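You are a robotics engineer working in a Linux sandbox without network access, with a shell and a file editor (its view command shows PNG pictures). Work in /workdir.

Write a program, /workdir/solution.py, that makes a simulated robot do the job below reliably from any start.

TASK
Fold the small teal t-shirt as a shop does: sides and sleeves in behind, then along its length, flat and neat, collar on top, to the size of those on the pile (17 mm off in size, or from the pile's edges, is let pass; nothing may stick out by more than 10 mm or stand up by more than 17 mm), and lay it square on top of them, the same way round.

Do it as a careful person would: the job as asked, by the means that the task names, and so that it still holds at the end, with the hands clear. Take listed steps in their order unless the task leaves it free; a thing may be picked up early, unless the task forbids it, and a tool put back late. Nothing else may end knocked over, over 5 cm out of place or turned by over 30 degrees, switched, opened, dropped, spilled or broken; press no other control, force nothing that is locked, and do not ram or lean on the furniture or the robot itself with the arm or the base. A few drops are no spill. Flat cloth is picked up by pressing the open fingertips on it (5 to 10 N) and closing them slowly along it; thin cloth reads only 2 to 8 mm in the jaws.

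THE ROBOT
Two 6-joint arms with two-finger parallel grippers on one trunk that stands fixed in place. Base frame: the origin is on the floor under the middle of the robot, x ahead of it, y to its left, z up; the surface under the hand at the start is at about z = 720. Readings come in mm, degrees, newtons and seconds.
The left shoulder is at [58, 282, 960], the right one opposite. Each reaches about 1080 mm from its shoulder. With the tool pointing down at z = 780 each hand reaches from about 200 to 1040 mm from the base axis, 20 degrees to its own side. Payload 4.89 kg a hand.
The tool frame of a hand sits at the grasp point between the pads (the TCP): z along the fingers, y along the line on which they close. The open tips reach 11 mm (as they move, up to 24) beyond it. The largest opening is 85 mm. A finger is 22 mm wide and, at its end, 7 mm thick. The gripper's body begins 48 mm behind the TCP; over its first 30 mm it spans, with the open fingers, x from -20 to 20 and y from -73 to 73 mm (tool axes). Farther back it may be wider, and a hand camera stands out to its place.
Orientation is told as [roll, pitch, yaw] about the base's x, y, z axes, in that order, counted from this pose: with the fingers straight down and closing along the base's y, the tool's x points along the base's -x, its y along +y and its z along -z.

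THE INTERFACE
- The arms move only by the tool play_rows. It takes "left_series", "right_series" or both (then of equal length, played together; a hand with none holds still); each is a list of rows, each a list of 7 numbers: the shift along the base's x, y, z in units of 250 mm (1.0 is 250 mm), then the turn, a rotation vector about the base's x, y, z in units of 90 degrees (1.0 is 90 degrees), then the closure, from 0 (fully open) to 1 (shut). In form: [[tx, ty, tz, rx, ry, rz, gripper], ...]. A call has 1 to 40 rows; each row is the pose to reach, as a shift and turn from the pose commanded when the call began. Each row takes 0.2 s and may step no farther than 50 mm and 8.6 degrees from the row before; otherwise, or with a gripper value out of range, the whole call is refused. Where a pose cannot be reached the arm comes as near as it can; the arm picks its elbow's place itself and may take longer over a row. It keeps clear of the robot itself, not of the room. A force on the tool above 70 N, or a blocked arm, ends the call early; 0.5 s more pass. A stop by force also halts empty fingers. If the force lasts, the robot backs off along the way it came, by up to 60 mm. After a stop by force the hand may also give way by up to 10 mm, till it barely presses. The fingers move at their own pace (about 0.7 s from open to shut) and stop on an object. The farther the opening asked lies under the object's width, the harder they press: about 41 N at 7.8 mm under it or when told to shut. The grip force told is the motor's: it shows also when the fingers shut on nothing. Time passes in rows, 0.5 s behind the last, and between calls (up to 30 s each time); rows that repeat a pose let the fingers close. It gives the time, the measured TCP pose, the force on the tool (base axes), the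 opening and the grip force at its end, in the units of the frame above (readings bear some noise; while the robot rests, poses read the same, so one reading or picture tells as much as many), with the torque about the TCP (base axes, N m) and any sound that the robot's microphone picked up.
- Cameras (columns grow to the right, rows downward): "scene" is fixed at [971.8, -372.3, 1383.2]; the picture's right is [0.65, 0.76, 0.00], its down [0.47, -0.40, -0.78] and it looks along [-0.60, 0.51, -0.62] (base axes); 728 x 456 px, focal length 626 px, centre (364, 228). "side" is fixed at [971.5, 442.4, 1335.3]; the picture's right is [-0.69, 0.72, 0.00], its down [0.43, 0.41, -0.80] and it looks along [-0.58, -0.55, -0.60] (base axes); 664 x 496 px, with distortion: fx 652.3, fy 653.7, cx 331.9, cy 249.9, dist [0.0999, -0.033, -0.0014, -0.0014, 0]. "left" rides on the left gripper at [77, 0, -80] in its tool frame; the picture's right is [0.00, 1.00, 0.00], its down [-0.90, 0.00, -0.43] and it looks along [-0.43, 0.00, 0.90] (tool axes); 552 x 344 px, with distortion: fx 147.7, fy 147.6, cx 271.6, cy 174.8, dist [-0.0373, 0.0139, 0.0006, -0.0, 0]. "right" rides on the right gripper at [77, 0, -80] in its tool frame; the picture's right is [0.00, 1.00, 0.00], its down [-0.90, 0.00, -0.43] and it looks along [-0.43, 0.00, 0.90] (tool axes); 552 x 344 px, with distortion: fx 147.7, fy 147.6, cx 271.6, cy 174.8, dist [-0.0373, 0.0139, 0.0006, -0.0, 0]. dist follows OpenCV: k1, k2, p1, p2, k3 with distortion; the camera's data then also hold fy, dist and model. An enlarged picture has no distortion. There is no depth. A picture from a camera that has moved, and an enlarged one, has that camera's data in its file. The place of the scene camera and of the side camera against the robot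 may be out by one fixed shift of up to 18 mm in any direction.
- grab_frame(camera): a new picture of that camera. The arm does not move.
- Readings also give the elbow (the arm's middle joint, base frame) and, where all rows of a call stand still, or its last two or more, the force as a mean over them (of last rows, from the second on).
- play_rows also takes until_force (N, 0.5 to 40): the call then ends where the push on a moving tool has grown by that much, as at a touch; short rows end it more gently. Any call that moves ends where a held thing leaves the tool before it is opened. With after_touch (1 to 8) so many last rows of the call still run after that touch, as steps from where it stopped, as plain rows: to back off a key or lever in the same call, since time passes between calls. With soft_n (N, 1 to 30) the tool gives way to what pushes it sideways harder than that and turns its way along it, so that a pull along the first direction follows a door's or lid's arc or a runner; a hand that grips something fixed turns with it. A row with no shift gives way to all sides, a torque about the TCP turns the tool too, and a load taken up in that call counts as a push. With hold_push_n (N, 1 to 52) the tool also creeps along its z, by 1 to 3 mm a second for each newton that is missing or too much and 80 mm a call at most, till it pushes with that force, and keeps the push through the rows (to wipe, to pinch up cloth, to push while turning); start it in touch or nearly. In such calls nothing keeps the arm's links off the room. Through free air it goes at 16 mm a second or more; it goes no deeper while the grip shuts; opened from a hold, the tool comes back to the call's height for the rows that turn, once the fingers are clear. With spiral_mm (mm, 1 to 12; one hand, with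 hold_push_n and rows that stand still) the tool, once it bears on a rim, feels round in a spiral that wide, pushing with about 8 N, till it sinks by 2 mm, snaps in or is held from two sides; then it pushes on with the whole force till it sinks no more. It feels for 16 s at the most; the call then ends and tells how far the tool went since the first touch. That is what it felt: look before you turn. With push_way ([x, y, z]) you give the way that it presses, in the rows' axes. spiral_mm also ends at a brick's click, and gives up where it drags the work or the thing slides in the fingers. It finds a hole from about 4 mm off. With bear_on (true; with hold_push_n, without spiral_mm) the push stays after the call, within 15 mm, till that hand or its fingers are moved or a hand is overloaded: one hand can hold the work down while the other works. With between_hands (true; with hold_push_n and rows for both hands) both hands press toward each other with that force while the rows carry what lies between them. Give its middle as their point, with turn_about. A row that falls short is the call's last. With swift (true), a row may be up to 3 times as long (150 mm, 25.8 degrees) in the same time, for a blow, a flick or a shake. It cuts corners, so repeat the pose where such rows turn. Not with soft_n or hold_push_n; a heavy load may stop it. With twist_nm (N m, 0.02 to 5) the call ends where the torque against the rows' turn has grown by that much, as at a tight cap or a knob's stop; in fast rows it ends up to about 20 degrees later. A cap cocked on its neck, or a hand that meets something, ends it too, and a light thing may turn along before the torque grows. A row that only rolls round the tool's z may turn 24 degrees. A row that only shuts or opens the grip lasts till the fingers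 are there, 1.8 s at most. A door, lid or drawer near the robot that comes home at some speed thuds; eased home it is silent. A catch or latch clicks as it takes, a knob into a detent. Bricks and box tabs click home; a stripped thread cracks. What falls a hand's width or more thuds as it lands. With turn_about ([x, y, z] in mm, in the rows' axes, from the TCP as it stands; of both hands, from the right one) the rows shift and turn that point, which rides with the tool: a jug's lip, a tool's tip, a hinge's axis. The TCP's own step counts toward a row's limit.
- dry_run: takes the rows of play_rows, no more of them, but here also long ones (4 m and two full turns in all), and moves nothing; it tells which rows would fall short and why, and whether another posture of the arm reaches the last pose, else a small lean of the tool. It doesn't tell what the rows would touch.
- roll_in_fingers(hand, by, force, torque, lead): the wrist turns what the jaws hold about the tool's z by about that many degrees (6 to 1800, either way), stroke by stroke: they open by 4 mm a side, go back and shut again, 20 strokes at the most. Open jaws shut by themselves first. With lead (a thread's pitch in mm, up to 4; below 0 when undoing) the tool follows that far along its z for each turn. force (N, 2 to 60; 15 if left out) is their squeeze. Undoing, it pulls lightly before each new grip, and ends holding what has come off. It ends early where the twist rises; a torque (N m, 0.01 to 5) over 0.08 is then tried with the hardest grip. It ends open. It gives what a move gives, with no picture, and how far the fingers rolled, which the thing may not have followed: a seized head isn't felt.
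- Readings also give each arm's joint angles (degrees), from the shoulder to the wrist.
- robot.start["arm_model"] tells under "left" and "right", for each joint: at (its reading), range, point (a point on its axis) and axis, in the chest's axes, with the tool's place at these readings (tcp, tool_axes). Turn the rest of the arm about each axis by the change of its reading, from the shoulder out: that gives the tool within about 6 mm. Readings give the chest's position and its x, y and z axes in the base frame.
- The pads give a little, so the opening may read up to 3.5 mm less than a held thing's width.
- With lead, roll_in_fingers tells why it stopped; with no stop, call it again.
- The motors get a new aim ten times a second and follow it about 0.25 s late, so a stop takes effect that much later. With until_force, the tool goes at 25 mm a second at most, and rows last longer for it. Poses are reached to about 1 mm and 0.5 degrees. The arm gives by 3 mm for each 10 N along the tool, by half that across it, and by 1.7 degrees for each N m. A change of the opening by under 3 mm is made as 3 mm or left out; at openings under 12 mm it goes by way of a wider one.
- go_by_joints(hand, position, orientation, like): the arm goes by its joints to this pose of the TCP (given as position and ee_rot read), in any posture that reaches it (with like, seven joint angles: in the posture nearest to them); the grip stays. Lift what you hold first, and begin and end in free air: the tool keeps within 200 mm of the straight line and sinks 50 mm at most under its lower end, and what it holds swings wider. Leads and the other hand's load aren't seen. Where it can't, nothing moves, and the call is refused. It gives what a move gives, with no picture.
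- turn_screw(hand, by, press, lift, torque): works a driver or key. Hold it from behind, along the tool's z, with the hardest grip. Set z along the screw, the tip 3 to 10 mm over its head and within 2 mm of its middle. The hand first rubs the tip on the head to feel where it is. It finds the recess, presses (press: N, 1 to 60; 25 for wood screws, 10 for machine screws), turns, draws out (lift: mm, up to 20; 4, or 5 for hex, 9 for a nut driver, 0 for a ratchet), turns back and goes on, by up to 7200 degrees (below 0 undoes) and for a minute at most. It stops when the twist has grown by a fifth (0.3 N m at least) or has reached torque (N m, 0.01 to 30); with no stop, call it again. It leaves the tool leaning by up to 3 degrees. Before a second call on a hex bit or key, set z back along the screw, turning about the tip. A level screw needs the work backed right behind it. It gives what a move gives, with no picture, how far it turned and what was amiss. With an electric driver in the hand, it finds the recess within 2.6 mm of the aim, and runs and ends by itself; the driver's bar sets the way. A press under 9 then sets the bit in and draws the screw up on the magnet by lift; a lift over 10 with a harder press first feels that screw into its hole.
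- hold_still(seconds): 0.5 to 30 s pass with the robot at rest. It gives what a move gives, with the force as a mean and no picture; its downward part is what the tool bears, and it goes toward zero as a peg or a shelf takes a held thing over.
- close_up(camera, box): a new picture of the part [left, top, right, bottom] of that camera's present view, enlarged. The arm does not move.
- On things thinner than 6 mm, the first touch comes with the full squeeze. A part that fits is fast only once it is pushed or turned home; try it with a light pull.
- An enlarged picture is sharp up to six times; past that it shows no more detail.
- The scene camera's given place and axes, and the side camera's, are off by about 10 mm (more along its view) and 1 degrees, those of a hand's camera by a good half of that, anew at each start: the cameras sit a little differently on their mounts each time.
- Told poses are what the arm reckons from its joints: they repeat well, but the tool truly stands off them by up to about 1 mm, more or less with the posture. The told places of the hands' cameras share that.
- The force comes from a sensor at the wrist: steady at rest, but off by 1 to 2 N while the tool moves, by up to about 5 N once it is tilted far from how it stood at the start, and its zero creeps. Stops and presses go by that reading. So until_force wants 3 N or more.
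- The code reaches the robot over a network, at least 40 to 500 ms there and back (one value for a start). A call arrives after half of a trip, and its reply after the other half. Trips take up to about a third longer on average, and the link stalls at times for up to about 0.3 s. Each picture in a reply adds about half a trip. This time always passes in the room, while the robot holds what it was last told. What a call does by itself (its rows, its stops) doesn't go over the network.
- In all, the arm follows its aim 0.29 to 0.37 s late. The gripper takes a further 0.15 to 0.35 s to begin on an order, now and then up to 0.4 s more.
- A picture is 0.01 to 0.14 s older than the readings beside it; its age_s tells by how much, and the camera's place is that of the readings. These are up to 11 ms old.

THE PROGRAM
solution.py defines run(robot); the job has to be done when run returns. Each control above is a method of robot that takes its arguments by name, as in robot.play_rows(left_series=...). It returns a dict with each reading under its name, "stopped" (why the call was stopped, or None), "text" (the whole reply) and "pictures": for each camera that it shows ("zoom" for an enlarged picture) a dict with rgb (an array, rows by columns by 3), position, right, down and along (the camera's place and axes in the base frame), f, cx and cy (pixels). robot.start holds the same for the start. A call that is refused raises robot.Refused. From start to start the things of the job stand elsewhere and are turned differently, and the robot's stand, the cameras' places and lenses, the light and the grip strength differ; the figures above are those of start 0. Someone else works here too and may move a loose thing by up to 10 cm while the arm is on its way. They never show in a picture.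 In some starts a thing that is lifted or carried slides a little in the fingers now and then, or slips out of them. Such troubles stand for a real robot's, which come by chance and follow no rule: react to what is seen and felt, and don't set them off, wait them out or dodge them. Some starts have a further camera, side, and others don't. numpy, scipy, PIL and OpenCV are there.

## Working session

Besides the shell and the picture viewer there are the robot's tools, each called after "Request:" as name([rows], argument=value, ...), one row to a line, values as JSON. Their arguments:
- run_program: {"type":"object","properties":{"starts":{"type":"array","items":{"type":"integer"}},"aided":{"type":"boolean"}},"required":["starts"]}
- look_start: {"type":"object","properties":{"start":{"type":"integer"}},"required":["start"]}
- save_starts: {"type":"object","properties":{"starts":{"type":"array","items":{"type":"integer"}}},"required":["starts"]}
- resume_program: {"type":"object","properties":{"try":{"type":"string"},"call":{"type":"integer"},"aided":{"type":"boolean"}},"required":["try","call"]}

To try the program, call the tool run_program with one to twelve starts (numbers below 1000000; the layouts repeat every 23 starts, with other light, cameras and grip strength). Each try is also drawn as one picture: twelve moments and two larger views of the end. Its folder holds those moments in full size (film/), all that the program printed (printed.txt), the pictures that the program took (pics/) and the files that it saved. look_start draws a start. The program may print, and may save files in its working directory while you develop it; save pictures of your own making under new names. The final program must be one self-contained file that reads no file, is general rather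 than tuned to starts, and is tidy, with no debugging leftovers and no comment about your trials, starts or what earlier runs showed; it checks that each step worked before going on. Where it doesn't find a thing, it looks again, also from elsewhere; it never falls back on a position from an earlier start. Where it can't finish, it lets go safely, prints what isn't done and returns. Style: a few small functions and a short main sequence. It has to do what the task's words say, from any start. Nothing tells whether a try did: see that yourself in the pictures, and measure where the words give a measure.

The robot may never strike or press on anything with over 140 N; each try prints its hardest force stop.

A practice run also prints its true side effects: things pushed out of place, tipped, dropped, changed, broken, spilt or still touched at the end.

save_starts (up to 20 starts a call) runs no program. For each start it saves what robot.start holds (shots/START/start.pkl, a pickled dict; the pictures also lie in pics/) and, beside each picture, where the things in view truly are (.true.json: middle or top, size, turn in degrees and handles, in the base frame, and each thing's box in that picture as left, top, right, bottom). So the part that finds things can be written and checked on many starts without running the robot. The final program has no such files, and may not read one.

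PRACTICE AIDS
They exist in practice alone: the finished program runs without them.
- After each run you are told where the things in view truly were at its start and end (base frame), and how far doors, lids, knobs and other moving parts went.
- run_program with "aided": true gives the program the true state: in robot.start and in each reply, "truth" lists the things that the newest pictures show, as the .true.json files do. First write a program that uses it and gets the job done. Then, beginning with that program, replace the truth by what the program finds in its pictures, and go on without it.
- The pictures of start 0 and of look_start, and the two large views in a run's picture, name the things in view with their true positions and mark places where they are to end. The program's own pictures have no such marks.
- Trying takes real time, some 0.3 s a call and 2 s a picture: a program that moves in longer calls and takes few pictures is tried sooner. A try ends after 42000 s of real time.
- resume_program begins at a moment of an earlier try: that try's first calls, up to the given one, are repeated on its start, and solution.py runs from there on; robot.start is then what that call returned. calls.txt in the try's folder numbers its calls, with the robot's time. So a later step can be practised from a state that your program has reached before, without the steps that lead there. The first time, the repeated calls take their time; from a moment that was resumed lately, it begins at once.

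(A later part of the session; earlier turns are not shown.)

Request:
run_program(starts=[312,313,314,315,316,317,318,319,320,321,322,323])

```text
start 312: the program ran to its end; ended at 347 s after 151 calls; force stops 0; side effects: none; picture: runs/036_start312/film.png
truly, at the start (base frame, mm): small teal t-shirt middle [784.0, 91.0, 746.0], its own corners (two of the hem, then the upper outer ends) [[801.0, 82.0, 721.0], [775.0, 144.0, 721.0], [758.0, 182.0, 725.0], [840.0, 9.0, 721.0]], the middle of its top edge [799.0, 205.0, 721.0], 24% lying open; folded t-shirt middle [807.0, -228.0, 772.0], turned -59.0 degrees; folded t-shirt middle [805.0, -233.0, 751.0], turned -58.0 degrees; folded t-shirt middle [814.0, -235.0, 730.0], turned -61.0 degrees; raised panel middle [655.0, 525.0, 729.0], turned -90.0 degrees; raised panel middle [747.0, 525.0, 729.0], turned -90.0 degrees; walnut peg middle [850.0, 474.0, 737.0], turned -90.0 degrees; walnut peg middle [850.0, 520.0, 737.0], turned -90.0 degrees; walnut peg middle [850.0, 566.0, 737.0], turned -90.0 degrees
truly, at the end (base frame, mm): small teal t-shirt middle [799.0, -237.0, 794.0], its own corners (two of the hem, then the upper outer ends) [[835.0, -114.0, 787.0], [911.0, -251.0, 786.0], [858.0, -221.0, 789.0], [868.0, -253.0, 804.0]], the middle of its top edge [904.0, -191.0, 784.0], 29% lying open; folded t-shirt middle [806.0, -231.0, 772.0], turned -60.0 degrees; folded t-shirt middle [804.0, -236.0, 751.0], turned -59.0 degrees; walnut peg middle [850.0, 566.0, 737.0], turned -90.0 degrees; walnut peg middle [850.0, 520.0, 737.0], turned -90.0 degrees; walnut peg middle [900.0, 566.0, 737.0], turned -90.0 degrees; folded t-shirt middle [812.0, -238.0, 730.0], turned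 -61.0 degrees; walnut peg middle [900.0, 520.0, 737.0], turned -90.0 degrees; walnut peg middle [850.0, 474.0, 737.0], turned -90.0 degrees; peg holder middle [875.0, 520.0, 729.0], turned -90.0 degrees; walnut peg middle [900.0, 474.0, 737.0], turned -90.0 degrees; raised panel middle [747.0, 525.0, 729.0], turned -90.0 degrees; raised panel middle [655.0, 525.0, 729.0], turned -90.0 degrees
Not done: the shirt lies on the pile, but is off the pile's size or edges

start 313: the program ran to its end; ended at 364 s after 161 calls; force stops 0; side effects: none; picture: runs/036_start313/film.png
truly, at the start (base frame, mm): small teal t-shirt middle [685.0, 25.0, 746.0], its own corners (two of the hem, then the upper outer ends) [[704.0, 21.0, 721.0], [662.0, 73.0, 721.0], [636.0, 106.0, 725.0], [761.0, -39.0, 721.0]], the middle of its top edge [670.0, 139.0, 721.0], 24% lying open; folded t-shirt middle [573.0, -240.0, 772.0], turned -80.0 degrees; folded t-shirt middle [574.0, -235.0, 751.0], turned -79.0 degrees; folded t-shirt middle [581.0, -240.0, 730.0], turned -82.0 degrees; walnut peg middle [650.0, 474.0, 737.0], turned -90.0 degrees; walnut peg middle [700.0, 474.0, 737.0], turned -90.0 degrees; walnut peg middle [650.0, 520.0, 737.0], turned -90.0 degrees; walnut peg middle [700.0, 520.0, 737.0], turned -90.0 degrees; raised panel middle [547.0, 525.0, 729.0], turned -90.0 degrees; peg holder middle [675.0, 520.0, 729.0], turned -90.0 degrees; walnut peg middle [650.0, 566.0, 737.0], turned -90.0 degrees; walnut peg middle [700.0, 566.0, 737.0], turned -90.0 degrees; raised panel middle [455.0, 525.0, 729.0], turned -90.0 degrees
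truly, at the end (base frame, mm): small teal t-shirt middle [561.0, -255.0, 794.0], its own corners (two of the hem, then the upper outer ends) [[652.0, -236.0, 796.0], [664.0, -272.0, 789.0], [633.0, -301.0, 793.0], [605.0, -241.0, 800.0]], the middle of its top edge [671.0, -243.0, 784.0], 27% lying open; folded t-shirt middle [572.0, -249.0, 772.0], turned -82.0 degrees; folded t-shirt middle [572.0, -244.0, 751.0], turned -81.0 degrees; walnut peg middle [650.0, 520.0, 737.0], turned -90.0 degrees; walnut peg middle [650.0, 566.0, 737.0], turned -90.0 degrees; walnut peg middle [650.0, 474.0, 737.0], turned -90.0 degrees; walnut peg middle [700.0, 520.0, 737.0], turned -90.0 degrees; walnut peg middle [700.0, 566.0, 737.0], turned -90.0 degrees; folded t-shirt middle [579.0, -249.0, 730.0], turned -83.0 degrees; walnut peg middle [700.0, 474.0, 737.0], turned -90.0 degrees; peg holder middle [675.0, 520.0, 729.0], turned -90.0 degrees; raised panel middle [547.0, 525.0, 729.0], turned -90.0 degrees; raised panel middle [455.0, 525.0, 729.0], turned -90.0 degrees

start 314: the program ran to its end; ended at 334 s after 153 calls; force stops 0; side effects: none; picture: runs/036_start314/film.png
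truly, at the start (base frame, mm): small teal t-shirt middle [719.0, 147.0, 746.0], its own corners (two of the hem, then the upper outer ends) [[738.0, 148.0, 721.0], [683.0, 187.0, 721.0], [649.0, 211.0, 725.0], [810.0, 107.0, 721.0]], the middle of its top edge [672.0, 252.0, 721.0], 24% lying open; folded t-shirt middle [707.0, -79.0, 772.0], turned -57.0 degrees; folded t-shirt middle [704.0, -84.0, 751.0], turned -56.0 degrees; folded t-shirt middle [713.0, -86.0, 730.0], turned -59.0 degrees; raised panel middle [505.0, 625.0, 729.0], turned -90.0 degrees
truly, at the end (base frame, mm): small teal t-shirt middle [695.0, -90.0, 794.0], its own corners (two of the hem, then the upper outer ends) [[757.0, 0.0, 792.0], [788.0, -81.0, 789.0], [736.0, -46.0, 787.0], [759.0, -113.0, 800.0]], the middle of its top edge [785.0, -19.0, 784.0], 29% lying open; folded t-shirt middle [705.0, -84.0, 772.0], turned -58.0 degrees; folded t-shirt middle [703.0, -89.0, 751.0], turned -57.0 degrees; walnut peg middle [700.0, 666.0, 737.0], turned -90.0 degrees; walnut peg middle [700.0, 620.0, 737.0], turned -90.0 degrees; walnut peg middle [750.0, 666.0, 737.0], turned -90.0 degrees; folded t-shirt middle [711.0, -90.0, 730.0], turned -59.0 degrees; walnut peg middle [750.0, 620.0, 737.0], turned -90.0 degrees; walnut peg middle [700.0, 574.0, 737.0], turned -90.0 degrees; peg holder middle [725.0, 620.0, 729.0], turned -90.0 degrees; walnut peg middle [750.0, 574.0, 737.0], turned -90.0 degrees; raised panel middle [597.0, 625.0, 729.0], turned -90.0 degrees; raised panel middle [505.0, 625.0, 729.0], turned -90.0 degrees

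start 315: the program ran to its end; ended at 321 s after 149 calls; force stops 0; side effects: none; picture: runs/036_start315/film.png
truly, at the start (base frame, mm): small teal t-shirt middle [655.0, 136.0, 746.0], its own corners (two of the hem, then the upper outer ends) [[672.0, 128.0, 721.0], [645.0, 189.0, 721.0], [627.0, 227.0, 725.0], [713.0, 55.0, 721.0]], the middle of its top edge [668.0, 251.0, 721.0], 24% lying open; folded t-shirt middle [690.0, -203.0, 772.0], turned -70.0 degrees; folded t-shirt middle [689.0, -206.0, 751.0], turned -69.0 degrees; folded t-shirt middle [697.0, -207.0, 730.0], turned -72.0 degrees; walnut peg middle [700.0, 474.0, 737.0], turned -90.0 degrees; raised panel middle [597.0, 525.0, 729.0], turned -90.0 degrees; raised panel middle [505.0, 525.0, 729.0], turned -90.0 degrees; walnut peg middle [700.0, 520.0, 737.0], turned -90.0 degrees; walnut peg middle [750.0, 474.0, 737.0], turned -90.0 degrees; peg holder middle [725.0, 520.0, 729.0], turned -90.0 degrees; walnut peg middle [750.0, 520.0, 737.0], turned -90.0 degrees; walnut peg middle [700.0, 566.0, 737.0], turned -90.0 degrees; walnut peg middle [750.0, 566.0, 737.0], turned -90.0 degrees
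truly, at the end (base frame, mm): small teal t-shirt middle [655.0, -217.0, 796.0], its own corners (two of the hem, then the upper outer ends) [[742.0, -222.0, 787.0], [739.0, -288.0, 784.0], [719.0, -255.0, 783.0], [669.0, -270.0, 806.0]], the middle of its top edge [769.0, -218.0, 784.0], 25% lying open; folded t-shirt middle [667.0, -230.0, 772.0], turned -88.0 degrees; folded t-shirt middle [668.0, -228.0, 751.0], turned -87.0 degrees; walnut peg middle [700.0, 566.0, 737.0], turned -90.0 degrees; walnut peg middle [700.0, 520.0, 737.0], turned -90.0 degrees; walnut peg middle [750.0, 566.0, 737.0], turned -90.0 degrees; folded t-shirt middle [675.0, -232.0, 730.0], turned -88.0 degrees; walnut peg middle [750.0, 520.0, 737.0], turned -90.0 degrees; walnut peg middle [700.0, 474.0, 737.0], turned -90.0 degrees; peg holder middle [725.0, 520.0, 729.0], turned -90.0 degrees; walnut peg middle [750.0, 474.0, 737.0], turned -90.0 degrees; raised panel middle [597.0, 525.0, 729.0], turned -90.0 degrees; raised panel middle [505.0, 525.0, 729.0], turned -90.0 degrees
Not done: the shirt lies on the pile, but is off the pile's size or edges

start 316: the program ran to its end; ended at 362 s after 163 calls; force stops 0; side effects: none; picture: runs/036_start316/film.png
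truly, at the start (base frame, mm): small teal t-shirt middle [595.0, -114.0, 746.0], its own corners (two of the hem, then the upper outer ends) [[614.0, -119.0, 721.0], [573.0, -65.0, 721.0], [547.0, -32.0, 725.0], [670.0, -179.0, 721.0]], the middle of its top edge [581.0, 0.0, 721.0], 24% lying open; folded t-shirt middle [639.0, -384.0, 772.0], turned -117.0 degrees; folded t-shirt middle [635.0, -379.0, 751.0], turned -116.0 degrees; folded t-shirt middle [638.0, -387.0, 730.0], turned -118.0 degrees; walnut peg middle [650.0, 274.0, 737.0], turned -90.0 degrees; walnut peg middle [700.0, 274.0, 737.0], turned -90.0 degrees; walnut peg middle [650.0, 320.0, 737.0], turned -90.0 degrees; walnut peg middle [700.0, 320.0, 737.0], turned -90.0 degrees; peg holder middle [675.0, 320.0, 729.0], turned -90.0 degrees; raised panel middle [547.0, 325.0, 729.0], turned -90.0 degrees; walnut peg middle [650.0, 366.0, 737.0], turned -90.0 degrees; walnut peg middle [700.0, 366.0, 737.0], turned -90.0 degrees; raised panel middle [455.0, 325.0, 729.0], turned -90.0 degrees
truly, at the end (base frame, mm): small teal t-shirt middle [628.0, -379.0, 794.0], its own corners (two of the hem, then the upper outer ends) [[719.0, -412.0, 787.0], [689.0, -440.0, 789.0], [651.0, -471.0, 791.0], [685.0, -380.0, 802.0]], the middle of its top edge [732.0, -420.0, 784.0], 27% lying open; folded t-shirt middle [639.0, -384.0, 772.0], turned -117.0 degrees; folded t-shirt middle [635.0, -379.0, 751.0], turned -116.0 degrees; walnut peg middle [650.0, 366.0, 737.0], turned -90.0 degrees; walnut peg middle [650.0, 320.0, 737.0], turned -90.0 degrees; walnut peg middle [700.0, 366.0, 737.0], turned -90.0 degrees; folded t-shirt middle [638.0, -387.0, 730.0], turned -118.0 degrees; walnut peg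 middle [700.0, 320.0, 737.0], turned -90.0 degrees; walnut peg middle [650.0, 274.0, 737.0], turned -90.0 degrees; peg holder middle [675.0, 320.0, 729.0], turned -90.0 degrees; walnut peg middle [700.0, 274.0, 737.0], turned -90.0 degrees; raised panel middle [547.0, 325.0, 729.0], turned -90.0 degrees; raised panel middle [455.0, 325.0, 729.0], turned -90.0 degrees

start 317: the program ran to its end; ended at 380 s after 158 calls; force stops 0; side effects: none; picture: runs/036_start317/film.png
truly, at the start (base frame, mm): small teal t-shirt middle [471.0, -440.0, 746.0], its own corners (two of the hem, then the upper outer ends) [[472.0, -459.0, 721.0], [510.0, -404.0, 721.0], [533.0, -369.0, 725.0], [432.0, -531.0, 721.0]], the middle of its top edge [575.0, -391.0, 721.0], 24% lying open; folded t-shirt middle [316.0, -627.0, 772.0], turned -134.0 degrees; folded t-shirt middle [318.0, -627.0, 751.0], turned -133.0 degrees; folded t-shirt middle [316.0, -635.0, 730.0], turned -135.0 degrees; raised panel middle [658.0, 14.0, 729.0], turned -135.0 degrees; raised panel middle [723.0, -51.0, 729.0], turned -135.0 degrees; peg holder middle [810.0, -145.0, 729.0], turned -135.0 degrees
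truly, at the end (base frame, mm): small teal t-shirt middle [294.0, -620.0, 793.0], its own corners (two of the hem, then the upper outer ends) [[398.0, -657.0, 788.0], [340.0, -703.0, 793.0], [310.0, -689.0, 793.0], [291.0, -698.0, 801.0]], the middle of its top edge [368.0, -704.0, 784.0], 29% lying open; folded t-shirt middle [304.0, -622.0, 772.0], turned -136.0 degrees; folded t-shirt middle [304.0, -622.0, 751.0], turned -135.0 degrees; walnut peg middle [825.0, -94.0, 737.0], turned -135.0 degrees; walnut peg middle [792.0, -127.0, 737.0], turned -135.0 degrees; folded t-shirt middle [303.0, -630.0, 730.0], turned -136.0 degrees; walnut peg middle [860.0, -130.0, 737.0], turned -135.0 degrees; walnut peg middle [827.0, -162.0, 737.0], turned -135.0 degrees; walnut peg middle [759.0, -160.0, 737.0], turned -135.0 degrees; peg holder middle [810.0, -145.0, 729.0], turned -135.0 degrees; walnut peg middle [795.0, -195.0, 737.0], turned -135.0 degrees; raised panel middle [723.0, -51.0, 729.0], turned -135.0 degrees; raised panel middle [658.0, 14.0, 729.0], turned -135.0 degrees

start 318: the program ran to its end; ended at 331 s after 145 calls; force stops 0; side effects: none; picture: runs/036_start318/film.png
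truly, at the start (base frame, mm): small teal t-shirt middle [643.0, -96.0, 746.0], its own corners (two of the hem, then the upper outer ends) [[660.0, -102.0, 721.0], [625.0, -45.0, 721.0], [603.0, -10.0, 725.0], [710.0, -168.0, 721.0]], the middle of its top edge [640.0, 19.0, 721.0], 24% lying open; folded t-shirt middle [757.0, -414.0, 772.0], turned -93.0 degrees; folded t-shirt middle [756.0, -416.0, 751.0], turned -92.0 degrees; folded t-shirt middle [762.0, -424.0, 730.0], turned -95.0 degrees; walnut peg middle [700.0, 324.0, 737.0], turned -90.0 degrees; raised panel middle [597.0, 375.0, 729.0], turned -90.0 degrees; raised panel middle [505.0, 375.0, 729.0], turned -90.0 degrees; walnut peg middle [700.0, 370.0, 737.0], turned -90.0 degrees; walnut peg middle [750.0, 324.0, 737.0], turned -90.0 degrees; walnut peg middle [700.0, 416.0, 737.0], turned -90.0 degrees; peg holder middle [725.0, 370.0, 729.0], turned -90.0 degrees; walnut peg middle [750.0, 370.0, 737.0], turned -90.0 degrees; walnut peg middle [750.0, 416.0, 737.0], turned -90.0 degrees
truly, at the end (base frame, mm): small teal t-shirt middle [749.0, -419.0, 793.0], its own corners (two of the hem, then the upper outer ends) [[853.0, -328.0, 789.0], [835.0, -480.0, 786.0], [813.0, -446.0, 788.0], [809.0, -415.0, 791.0]], the middle of its top edge [865.0, -437.0, 784.0], 31% lying open; folded t-shirt middle [755.0, -417.0, 772.0], turned -94.0 degrees; folded t-shirt middle [753.0, -420.0, 751.0], turned -93.0 degrees; walnut peg middle [700.0, 370.0, 737.0], turned -90.0 degrees; walnut peg middle [700.0, 416.0, 737.0], turned -90.0 degrees; walnut peg middle [700.0, 324.0, 737.0], turned -90.0 degrees; walnut peg middle [750.0, 370.0, 737.0], turned -90.0 degrees; walnut peg middle [750.0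, 416.0, 737.0], turned -90.0 degrees; walnut peg middle [750.0, 324.0, 737.0], turned -90.0 degrees; peg holder middle [725.0, 370.0, 729.0], turned -90.0 degrees; folded t-shirt middle [759.0, -428.0, 730.0], turned -95.0 degrees; raised panel middle [597.0, 375.0, 729.0], turned -90.0 degrees; raised panel middle [505.0, 375.0, 729.0], turned -90.0 degrees
Not done: the shirt lies on the pile, but is off the pile's size or edges

start 319: the program ran to its end; ended at 326 s after 142 calls; force stops 0; side effects: none; picture: runs/036_start319/film.png
truly, at the start (base frame, mm): small teal t-shirt middle [731.0, 65.0, 746.0], its own corners (two of the hem, then the upper outer ends) [[750.0, 61.0, 721.0], [708.0, 113.0, 721.0], [682.0, 146.0, 725.0], [807.0, 1.0, 721.0]], the middle of its top edge [715.0, 179.0, 721.0], 24% lying open; folded t-shirt middle [767.0, -172.0, 772.0], turned -102.0 degrees; folded t-shirt middle [764.0, -179.0, 751.0], turned -101.0 degrees; folded t-shirt middle [769.0, -184.0, 730.0], turned -103.0 degrees; raised panel middle [605.0, 525.0, 729.0], turned -90.0 degrees
truly, at the end (base frame, mm): small teal t-shirt middle [755.0, -171.0, 793.0], its own corners (two of the hem, then the upper outer ends) [[851.0, -139.0, 787.0], [824.0, -269.0, 784.0], [802.0, -181.0, 787.0], [817.0, -142.0, 796.0]], the middle of its top edge [867.0, -186.0, 784.0], 29% lying open; folded t-shirt middle [767.0, -172.0, 772.0], turned -102.0 degrees; folded t-shirt middle [764.0, -179.0, 751.0], turned -101.0 degrees; walnut peg middle [800.0, 566.0, 737.0], turned -90.0 degrees; walnut peg middle [800.0, 520.0, 737.0], turned -90.0 degrees; walnut peg middle [850.0, 566.0, 737.0], turned -90.0 degrees; folded t-shirt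 middle [769.0, -184.0, 730.0], turned -103.0 degrees; walnut peg middle [850.0, 520.0, 737.0], turned -90.0 degrees; walnut peg middle [800.0, 474.0, 737.0], turned -90.0 degrees; peg holder middle [825.0, 520.0, 729.0], turned -90.0 degrees; walnut peg middle [850.0, 474.0, 737.0], turned -90.0 degrees; raised panel middle [697.0, 525.0, 729.0], turned -90.0 degrees; raised panel middle [605.0, 525.0, 729.0], turned -90.0 degrees

start 320: the program ran to its end; ended at 304 s after 138 calls; force stops 0; side effects: none; picture: runs/036_start320/film.png
truly, at the start (base frame, mm): small teal t-shirt middle [659.0, -21.0, 746.0], its own corners (two of the hem, then the upper outer ends) [[675.0, -33.0, 721.0], [658.0, 32.0, 721.0], [647.0, 73.0, 725.0], [702.0, -111.0, 721.0]], the middle of its top edge [692.0, 89.0, 721.0], 24% lying open; folded t-shirt middle [650.0, -293.0, 772.0], turned -90.0 degrees; folded t-shirt middle [651.0, -292.0, 751.0], turned -88.0 degrees; folded t-shirt middle [655.0, -299.0, 730.0], turned -91.0 degrees; walnut peg middle [650.0, 374.0, 737.0], turned -90.0 degrees; walnut peg middle [700.0, 374.0, 737.0], turned -90.0 degrees; walnut peg middle [650.0, 420.0, 737.0], turned -90.0 degrees; raised panel middle [547.0, 425.0, 729.0], turned -90.0 degrees; walnut peg middle [700.0, 420.0, 737.0], turned -90.0 degrees; peg holder middle [675.0, 420.0, 729.0], turned -90.0 degrees; raised panel middle [455.0, 425.0, 729.0], turned -90.0 degrees; walnut peg middle [650.0, 466.0, 737.0], turned -90.0 degrees; walnut peg middle [700.0, 466.0, 737.0], turned -90.0 degrees
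truly, at the end (base frame, mm): small teal t-shirt middle [639.0, -297.0, 794.0], its own corners (two of the hem, then the upper outer ends) [[732.0, -264.0, 787.0], [716.0, -318.0, 790.0], [705.0, -309.0, 789.0], [689.0, -351.0, 804.0]], the middle of its top edge [759.0, -298.0, 784.0], 27% lying open; folded t-shirt middle [650.0, -293.0, 772.0], turned -90.0 degrees; folded t-shirt middle [651.0, -292.0, 751.0], turned -88.0 degrees; walnut peg middle [650.0, 466.0, 737.0], turned -90.0 degrees; walnut peg middle [650.0, 420.0, 737.0], turned -90.0 degrees; walnut peg middle [700.0, 466.0, 737.0], turned -90.0 degrees; folded t-shirt middle [655.0, -299.0, 730.0], turned -91.0 degrees; walnut peg middle [700.0, 420.0, 737.0], turned -90.0 degrees; walnut peg middle [650.0, 374.0, 737.0], turned -90.0 degrees; peg holder middle [675.0, 420.0, 729.0], turned -90.0 degrees; walnut peg middle [700.0, 374.0, 737.0], turned -90.0 degrees; raised panel middle [547.0, 425.0, 729.0], turned -90.0 degrees; raised panel middle [455.0, 425.0, 729.0], turned -90.0 degrees

start 321: the program ran to its end; ended at 309 s after 138 calls; force stops 0; side effects: none; picture: runs/036_start321/film.png
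truly, at the start (base frame, mm): small teal t-shirt middle [692.0, -17.0, 746.0], its own corners (two of the hem, then the upper outer ends) [[708.0, -27.0, 721.0], [686.0, 36.0, 721.0], [673.0, 76.0, 725.0], [741.0, -103.0, 721.0]], the middle of its top edge [716.0, 95.0, 721.0], 24% lying open; folded t-shirt middle [683.0, -360.0, 772.0], turned -77.0 degrees; folded t-shirt middle [683.0, -356.0, 751.0], turned -76.0 degrees; walnut peg middle [750.0, 374.0, 737.0], turned -90.0 degrees; folded t-shirt middle [691.0, -359.0, 730.0], turned -79.0 degrees; walnut peg middle [800.0, 374.0, 737.0], turned -90.0 degrees; walnut peg middle [750.0, 420.0, 737.0], turned -90.0 degrees; raised panel middle [647.0, 425.0, 729.0], turned -90.0 degrees; walnut peg middle [800.0, 420.0, 737.0], turned -90.0 degrees; peg holder middle [775.0, 420.0, 729.0], turned -90.0 degrees; walnut peg middle [750.0, 466.0, 737.0], turned -90.0 degrees; raised panel middle [555.0, 425.0, 729.0], turned -90.0 degrees; walnut peg middle [800.0, 466.0, 737.0], turned -90.0 degrees
truly, at the end (base frame, mm): small teal t-shirt middle [672.0, -363.0, 793.0], its own corners (two of the hem, then the upper outer ends) [[759.0, -273.0, 787.0], [768.0, -365.0, 787.0], [749.0, -372.0, 792.0], [724.0, -424.0, 795.0]], the middle of its top edge [784.0, -334.0, 784.0], 28% lying open; folded t-shirt middle [683.0, -360.0, 772.0], turned -77.0 degrees; folded t-shirt middle [683.0, -356.0, 751.0], turned -76.0 degrees; walnut peg middle [750.0, 420.0, 737.0], turned -90.0 degrees; walnut peg middle [750.0, 466.0, 737.0], turned -90.0 degrees; walnut peg middle [750.0, 374.0, 737.0], turned -90.0 degrees; walnut peg middle [800.0, 420.0, 737.0], turned -90.0 degrees; walnut peg middle [800.0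, 466.0, 737.0], turned -90.0 degrees; walnut peg middle [800.0, 374.0, 737.0], turned -90.0 degrees; folded t-shirt middle [691.0, -359.0, 730.0], turned -79.0 degrees; peg holder middle [775.0, 420.0, 729.0], turned -90.0 degrees; raised panel middle [647.0, 425.0, 729.0], turned -90.0 degrees; raised panel middle [555.0, 425.0, 729.0], turned -90.0 degrees

start 322: the program ran to its end; ended at 333 s after 140 calls; force stops 0; side effects: none; picture: runs/036_start322/film.png
truly, at the start (base frame, mm): small teal t-shirt middle [700.0, 25.0, 746.0], its own corners (two of the hem, then the upper outer ends) [[716.0, 13.0, 721.0], [699.0, 78.0, 721.0], [688.0, 119.0, 725.0], [743.0, -65.0, 721.0]], the middle of its top edge [732.0, 135.0, 721.0], 24% lying open; folded t-shirt middle [754.0, -290.0, 772.0], turned -97.0 degrees; folded t-shirt middle [752.0, -295.0, 751.0], turned -96.0 degrees; walnut peg middle [700.0, 424.0, 737.0], turned -90.0 degrees; raised panel middle [597.0, 475.0, 729.0], turned -90.0 degrees; raised panel middle [505.0, 475.0, 729.0], turned -90.0 degrees; folded t-shirt middle [757.0, -303.0, 730.0], turned -99.0 degrees; walnut peg middle [750.0, 424.0, 737.0], turned -90.0 degrees; walnut peg middle [700.0, 470.0, 737.0], turned -90.0 degrees; peg holder middle [725.0, 470.0, 729.0], turned -90.0 degrees; walnut peg middle [750.0, 470.0, 737.0], turned -90.0 degrees; walnut peg middle [700.0, 516.0, 737.0], turned -90.0 degrees
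truly, at the end (base frame, mm): small teal t-shirt middle [749.0, -292.0, 793.0], its own corners (two of the hem, then the upper outer ends) [[851.0, -281.0, 784.0], [831.0, -347.0, 787.0], [811.0, -244.0, 794.0], [791.0, -357.0, 797.0]], the middle of its top edge [865.0, -302.0, 783.0], 27% lying open; folded t-shirt middle [754.0, -290.0, 772.0], turned -97.0 degrees; folded t-shirt middle [752.0, -295.0, 751.0], turned -96.0 degrees; walnut peg middle [700.0, 470.0, 737.0], turned -90.0 degrees; walnut peg middle [700.0, 516.0, 737.0], turned -90.0 degrees; walnut peg middle [700.0, 424.0, 737.0], turned -90.0 degrees; walnut peg middle [750.0, 470.0, 737.0], turned -90.0 degrees; walnut peg middle [750.0, 516.0, 737.0], turned -90.0 degrees; walnut peg middle [750.0, 424.0, 737.0], turned -90.0 degrees; peg holder middle [725.0, 470.0, 729.0], turned -90.0 degrees; folded t-shirt middle [757.0, -303.0, 730.0], turned -99.0 degrees; raised panel middle [597.0, 475.0, 729.0], turned -90.0 degrees; raised panel middle [505.0, 475.0, 729.0], turned -90.0 degrees

start 323: the program ran to its end; ended at 330 s after 149 calls; force stops 0; side effects: none; picture: runs/036_start323/film.png
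truly, at the start (base frame, mm): small teal t-shirt middle [669.0, -50.0, 746.0], its own corners (two of the hem, then the upper outer ends) [[687.0, -54.0, 721.0], [645.0, -2.0, 721.0], [618.0, 31.0, 725.0], [744.0, -113.0, 721.0]], the middle of its top edge [652.0, 64.0, 721.0], 24% lying open; folded t-shirt middle [555.0, -304.0, 772.0], turned -93.0 degrees; folded t-shirt middle [553.0, -306.0, 751.0], turned -92.0 degrees; folded t-shirt middle [559.0, -314.0, 730.0], turned -95.0 degrees; walnut peg middle [650.0, 374.0, 737.0], turned -90.0 degrees; walnut peg middle [700.0, 374.0, 737.0], turned -90.0 degrees; raised panel middle [547.0, 425.0, 729.0], turned -90.0 degrees; walnut peg middle [650.0, 420.0, 737.0], turned -90.0 degrees; raised panel middle [455.0, 425.0, 729.0], turned -90.0 degrees; walnut peg middle [700.0, 420.0, 737.0], turned -90.0 degrees; peg holder middle [675.0, 420.0, 729.0], turned -90.0 degrees
truly, at the end (base frame, mm): small teal t-shirt middle [541.0, -306.0, 794.0], its own corners (two of the hem, then the upper outer ends) [[634.0, -280.0, 787.0], [642.0, -348.0, 792.0], [579.0, -248.0, 793.0], [591.0, -304.0, 800.0]], the middle of its top edge [655.0, -322.0, 784.0], 27% lying open; folded t-shirt middle [553.0, -308.0, 772.0], turned -94.0 degrees; folded t-shirt middle [551.0, -310.0, 751.0], turned -93.0 degrees; walnut peg middle [650.0, 466.0, 737.0], turned -90.0 degrees; walnut peg middle [650.0, 420.0, 737.0], turned -90.0 degrees; walnut peg middle [700.0, 466.0, 737.0], turned -90.0 degrees; walnut peg middle [700.0, 420.0, 737.0], turned -90.0 degrees; walnut peg middle [650.0, 374.0, 737.0], turned -90.0 degrees; folded t-shirt middle [557.0, -318.0, 730.0], turned -95.0 degrees; peg holder middle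 [675.0, 420.0, 729.0], turned -90.0 degrees; walnut peg middle [700.0, 374.0, 737.0], turned -90.0 degrees; raised panel middle [547.0, 425.0, 729.0], turned -90.0 degrees; raised panel middle [455.0, 425.0, 729.0], turned -90.0 degrees
```

```bash
cd /workdir/runs/036_start315; ls; ls pics | wc -l; head -5 calls.txt | cut -c1-400; tail -45 calls.txt | cut -c1-260; ls pics | tail -8; cat ../../dev/vis.py | head -20
```

```text
calls.txt
film
film.png
pics
printed.txt
solution.py
82
1 1.9 s play_rows
2 1.9 s close_up
3 2.1 s close_up
4 5.0 s play_rows
5 5.1 s close_up
105 196.3 s grab_frame
106 198.5 s play_rows
107 200.8 s play_rows
108 203.7 s play_rows
109 203.8 s close_up
110 207.8 s play_rows
111 207.8 s close_up
112 208.0 s close_up
113 209.7 s play_rows
114 211.7 s play_rows
115 215.4 s play_rows
116 217.6 s play_rows
117 223.9 s play_rows
118 224.0 s close_up
119 227.4 s play_rows
120 227.4 s close_up
121 232.0 s play_rows
122 232.9 s play_rows
123 237.0 s play_rows
124 240.5 s play_rows
125 241.6 s play_rows
126 244.2 s play_rows
127 244.2 s close_up
128 248.5 s play_rows
129 250.2 s play_rows
130 252.3 s play_rows
131 255.2 s play_rows
132 262.0 s play_rows
133 263.7 s play_rows
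134 264.8 s play_rows
135 269.7 s play_rows
136 274.7 s play_rows
137 276.6 s play_rows
138 281.5 s play_rows
139 283.6 s play_rows
140 288.6 s play_rows
141 290.9 s play_rows
142 295.8 s play_rows
143 299.7 s play_rows
144 299.8 s close_up
145 301.4 s play_rows
146 305.3 s play_rows
147 316.0 s play_rows
148 317.5 s play_rows
149 321.0 s play_rows
145_zoom.json
145_zoom.png
148_zoom.json
148_zoom.png
156_zoom.json
156_zoom.png
176_zoom.json
176_zoom.png
import numpy as np, cv2, json, pickle
def load(path):
    p=json.load(open(path[:-4]+'.json'))
    p={k:(np.array(v) if isinstance(v,list) else v) for k,v in p.items()}
    p['rgb']=cv2.imread(path)[:,:,::-1].copy(); return p
def project(p,P):
    d=np.asarray(P,float)-p['position']; z=d@p['along']
    x=d@p['right']/np.maximum(z,1e-3); y=d@p['down']/np.maximum(z,1e-3)
    r2=x*x+y*y; ok=(z>20)&(r2<5.5)
    if 'dist' in p:
        k1,k2,p1,p2,k3=p['dist']; s=1+k1*r2+k2*r2*r2+k3*r2**3
        x,y=x*s+2*p1*x*y+p2*(r2+2*x*x),y*s+p1*(r2+2*y*y)+2*p2*x*y
    u=np.where(ok,p['cx']+p['f']*x,-1e4); v=np.where(ok,p['cy']+p.get('fy',p['f'])*y,-1e4)
    return u,v
def ortho(p,z=720,x=(150,1200),y=(-800,800),res=2.0):
    X,Y=np.meshgrid(np.arange(x[1],x[0],-res),np.arange(y[1],y[0],-res),indexing='ij')
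    u,v=project(p,np.dstack([X,Y,np.full_like(X,z)]))
    return cv2.remap(p['rgb'],u.astype(np.float32)-.5,v.astype(np.float32)-.5,cv2.INTER_LINEAR)
def grid(im,x=(150,1200),y=(-800,800),res=2.0,step=100):
    im=im[:,:,::-1].copy()
```

View /workdir/runs/036_start315/film.png

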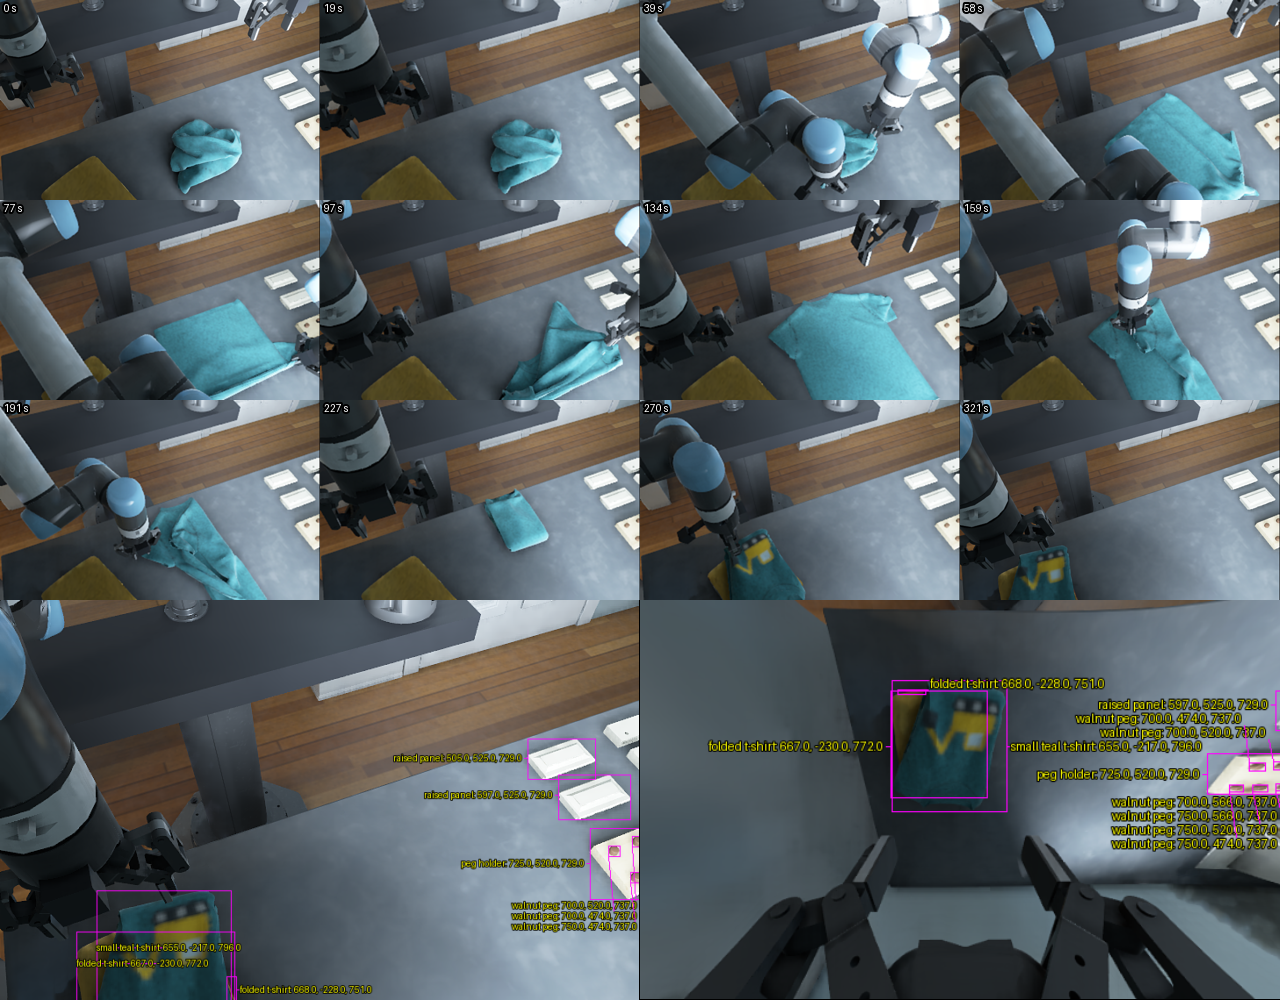

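```bash
cd /workdir; ls; ls dev; ls runs | tail -15; wc -l solution.py dev/p_base.py dev/p_act.py
```

```text
__pycache__
dev
pics
runs
shots
solution.py
start0
arm.py
cal.py
cal2.py
chain.py
cmpm.py
col.pkl
col.py
cr.py
ct.py
cut.py
e1.py
e2.py
e3.py
e4.py
end.py
ev.py
ex_push.py
exp.py
fin.py
fl.py
fl2.py
ft.py
fv.py
geo.py
gw.py
hc.py
hc2.py
hc3.py
hc4.py
hc5.py
hm.py
hp.py
hs.py
lay.py
lf.py
lg.sh
lgo.py
lib0.py
lib1.py
lib2.py
lk.py
lk2.py
lk3.py
m1.py
m2.py
m3.py
m4.py
m5.py
m6.py
m7.py
m_left0.png
m_left1.png
m_right0.png
m_right1.png
m_scene0.png
m_scene1.png
mk.py
mk.sh
mock.py
mock2.py
mockall.sh
mont.py
oh.py
ov.py
ov2.py
ov3.py
p_act.py
p_act_014.py
p_act_016.py
p_act_017.py
p_act_018.py
p_act_019.py
p_act_020.py
p_act_022.py
p_act_023.py
p_act_024.py
p_act_025.py
p_act_026.py
p_act_027.py
p_act_028.py
p_act_029.py
p_act_031.py
p_act_033.py
p_act_034.py
p_act_036.py
p_base.py
p_base_016.py
p_base_017.py
p_base_018.py
p_base_019.py
p_base_020.py
p_base_022.py
p_base_023.py
p_base_024.py
p_base_025.py
p_base_026.py
p_base_027.py
p_base_028.py
p_base_029.py
p_base_031.py
p_base_033.py
p_base_034.py
p_base_036.py
ph.py
pk.py
pk2.py
pl.py
pm.py
po.py
pr.py
q.py
r2.py
r3.py
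r4.py
r5.py
rm.py
rs.py
seq.py
seq2.py
sh.py
sk.py
sl.py
sp.py
sq.py
sq2.py
st.py
stg.py
strips.py
sv.py
sw.py
t1.py
t2.py
t3.py
t4.py
t5.py
t6.py
t7.py
tail.py
tail_018.py
tail_019.py
tail_020.py
tail_022.py
tail_023.py
tail_024.py
tail_025.py
tail_026.py
tail_028.py
tail_029.py
tail_031.py
tail_033.py
tail_034.py
tb.py
tb2.py
th.py
tops.py
tp.py
tr.py
v.png
v1.png
v2.png
variants.py
vis.py
x0.py
z.py
035_start1252
035_start1260
035_start1275
036_start312
036_start313
036_start314
036_start315
036_start316
036_start317
036_start318
036_start319
036_start320
036_start321
036_start322
036_start323
  1197 solution.py
   505 dev/p_base.py
   692 dev/p_act.py
  2394 total
```

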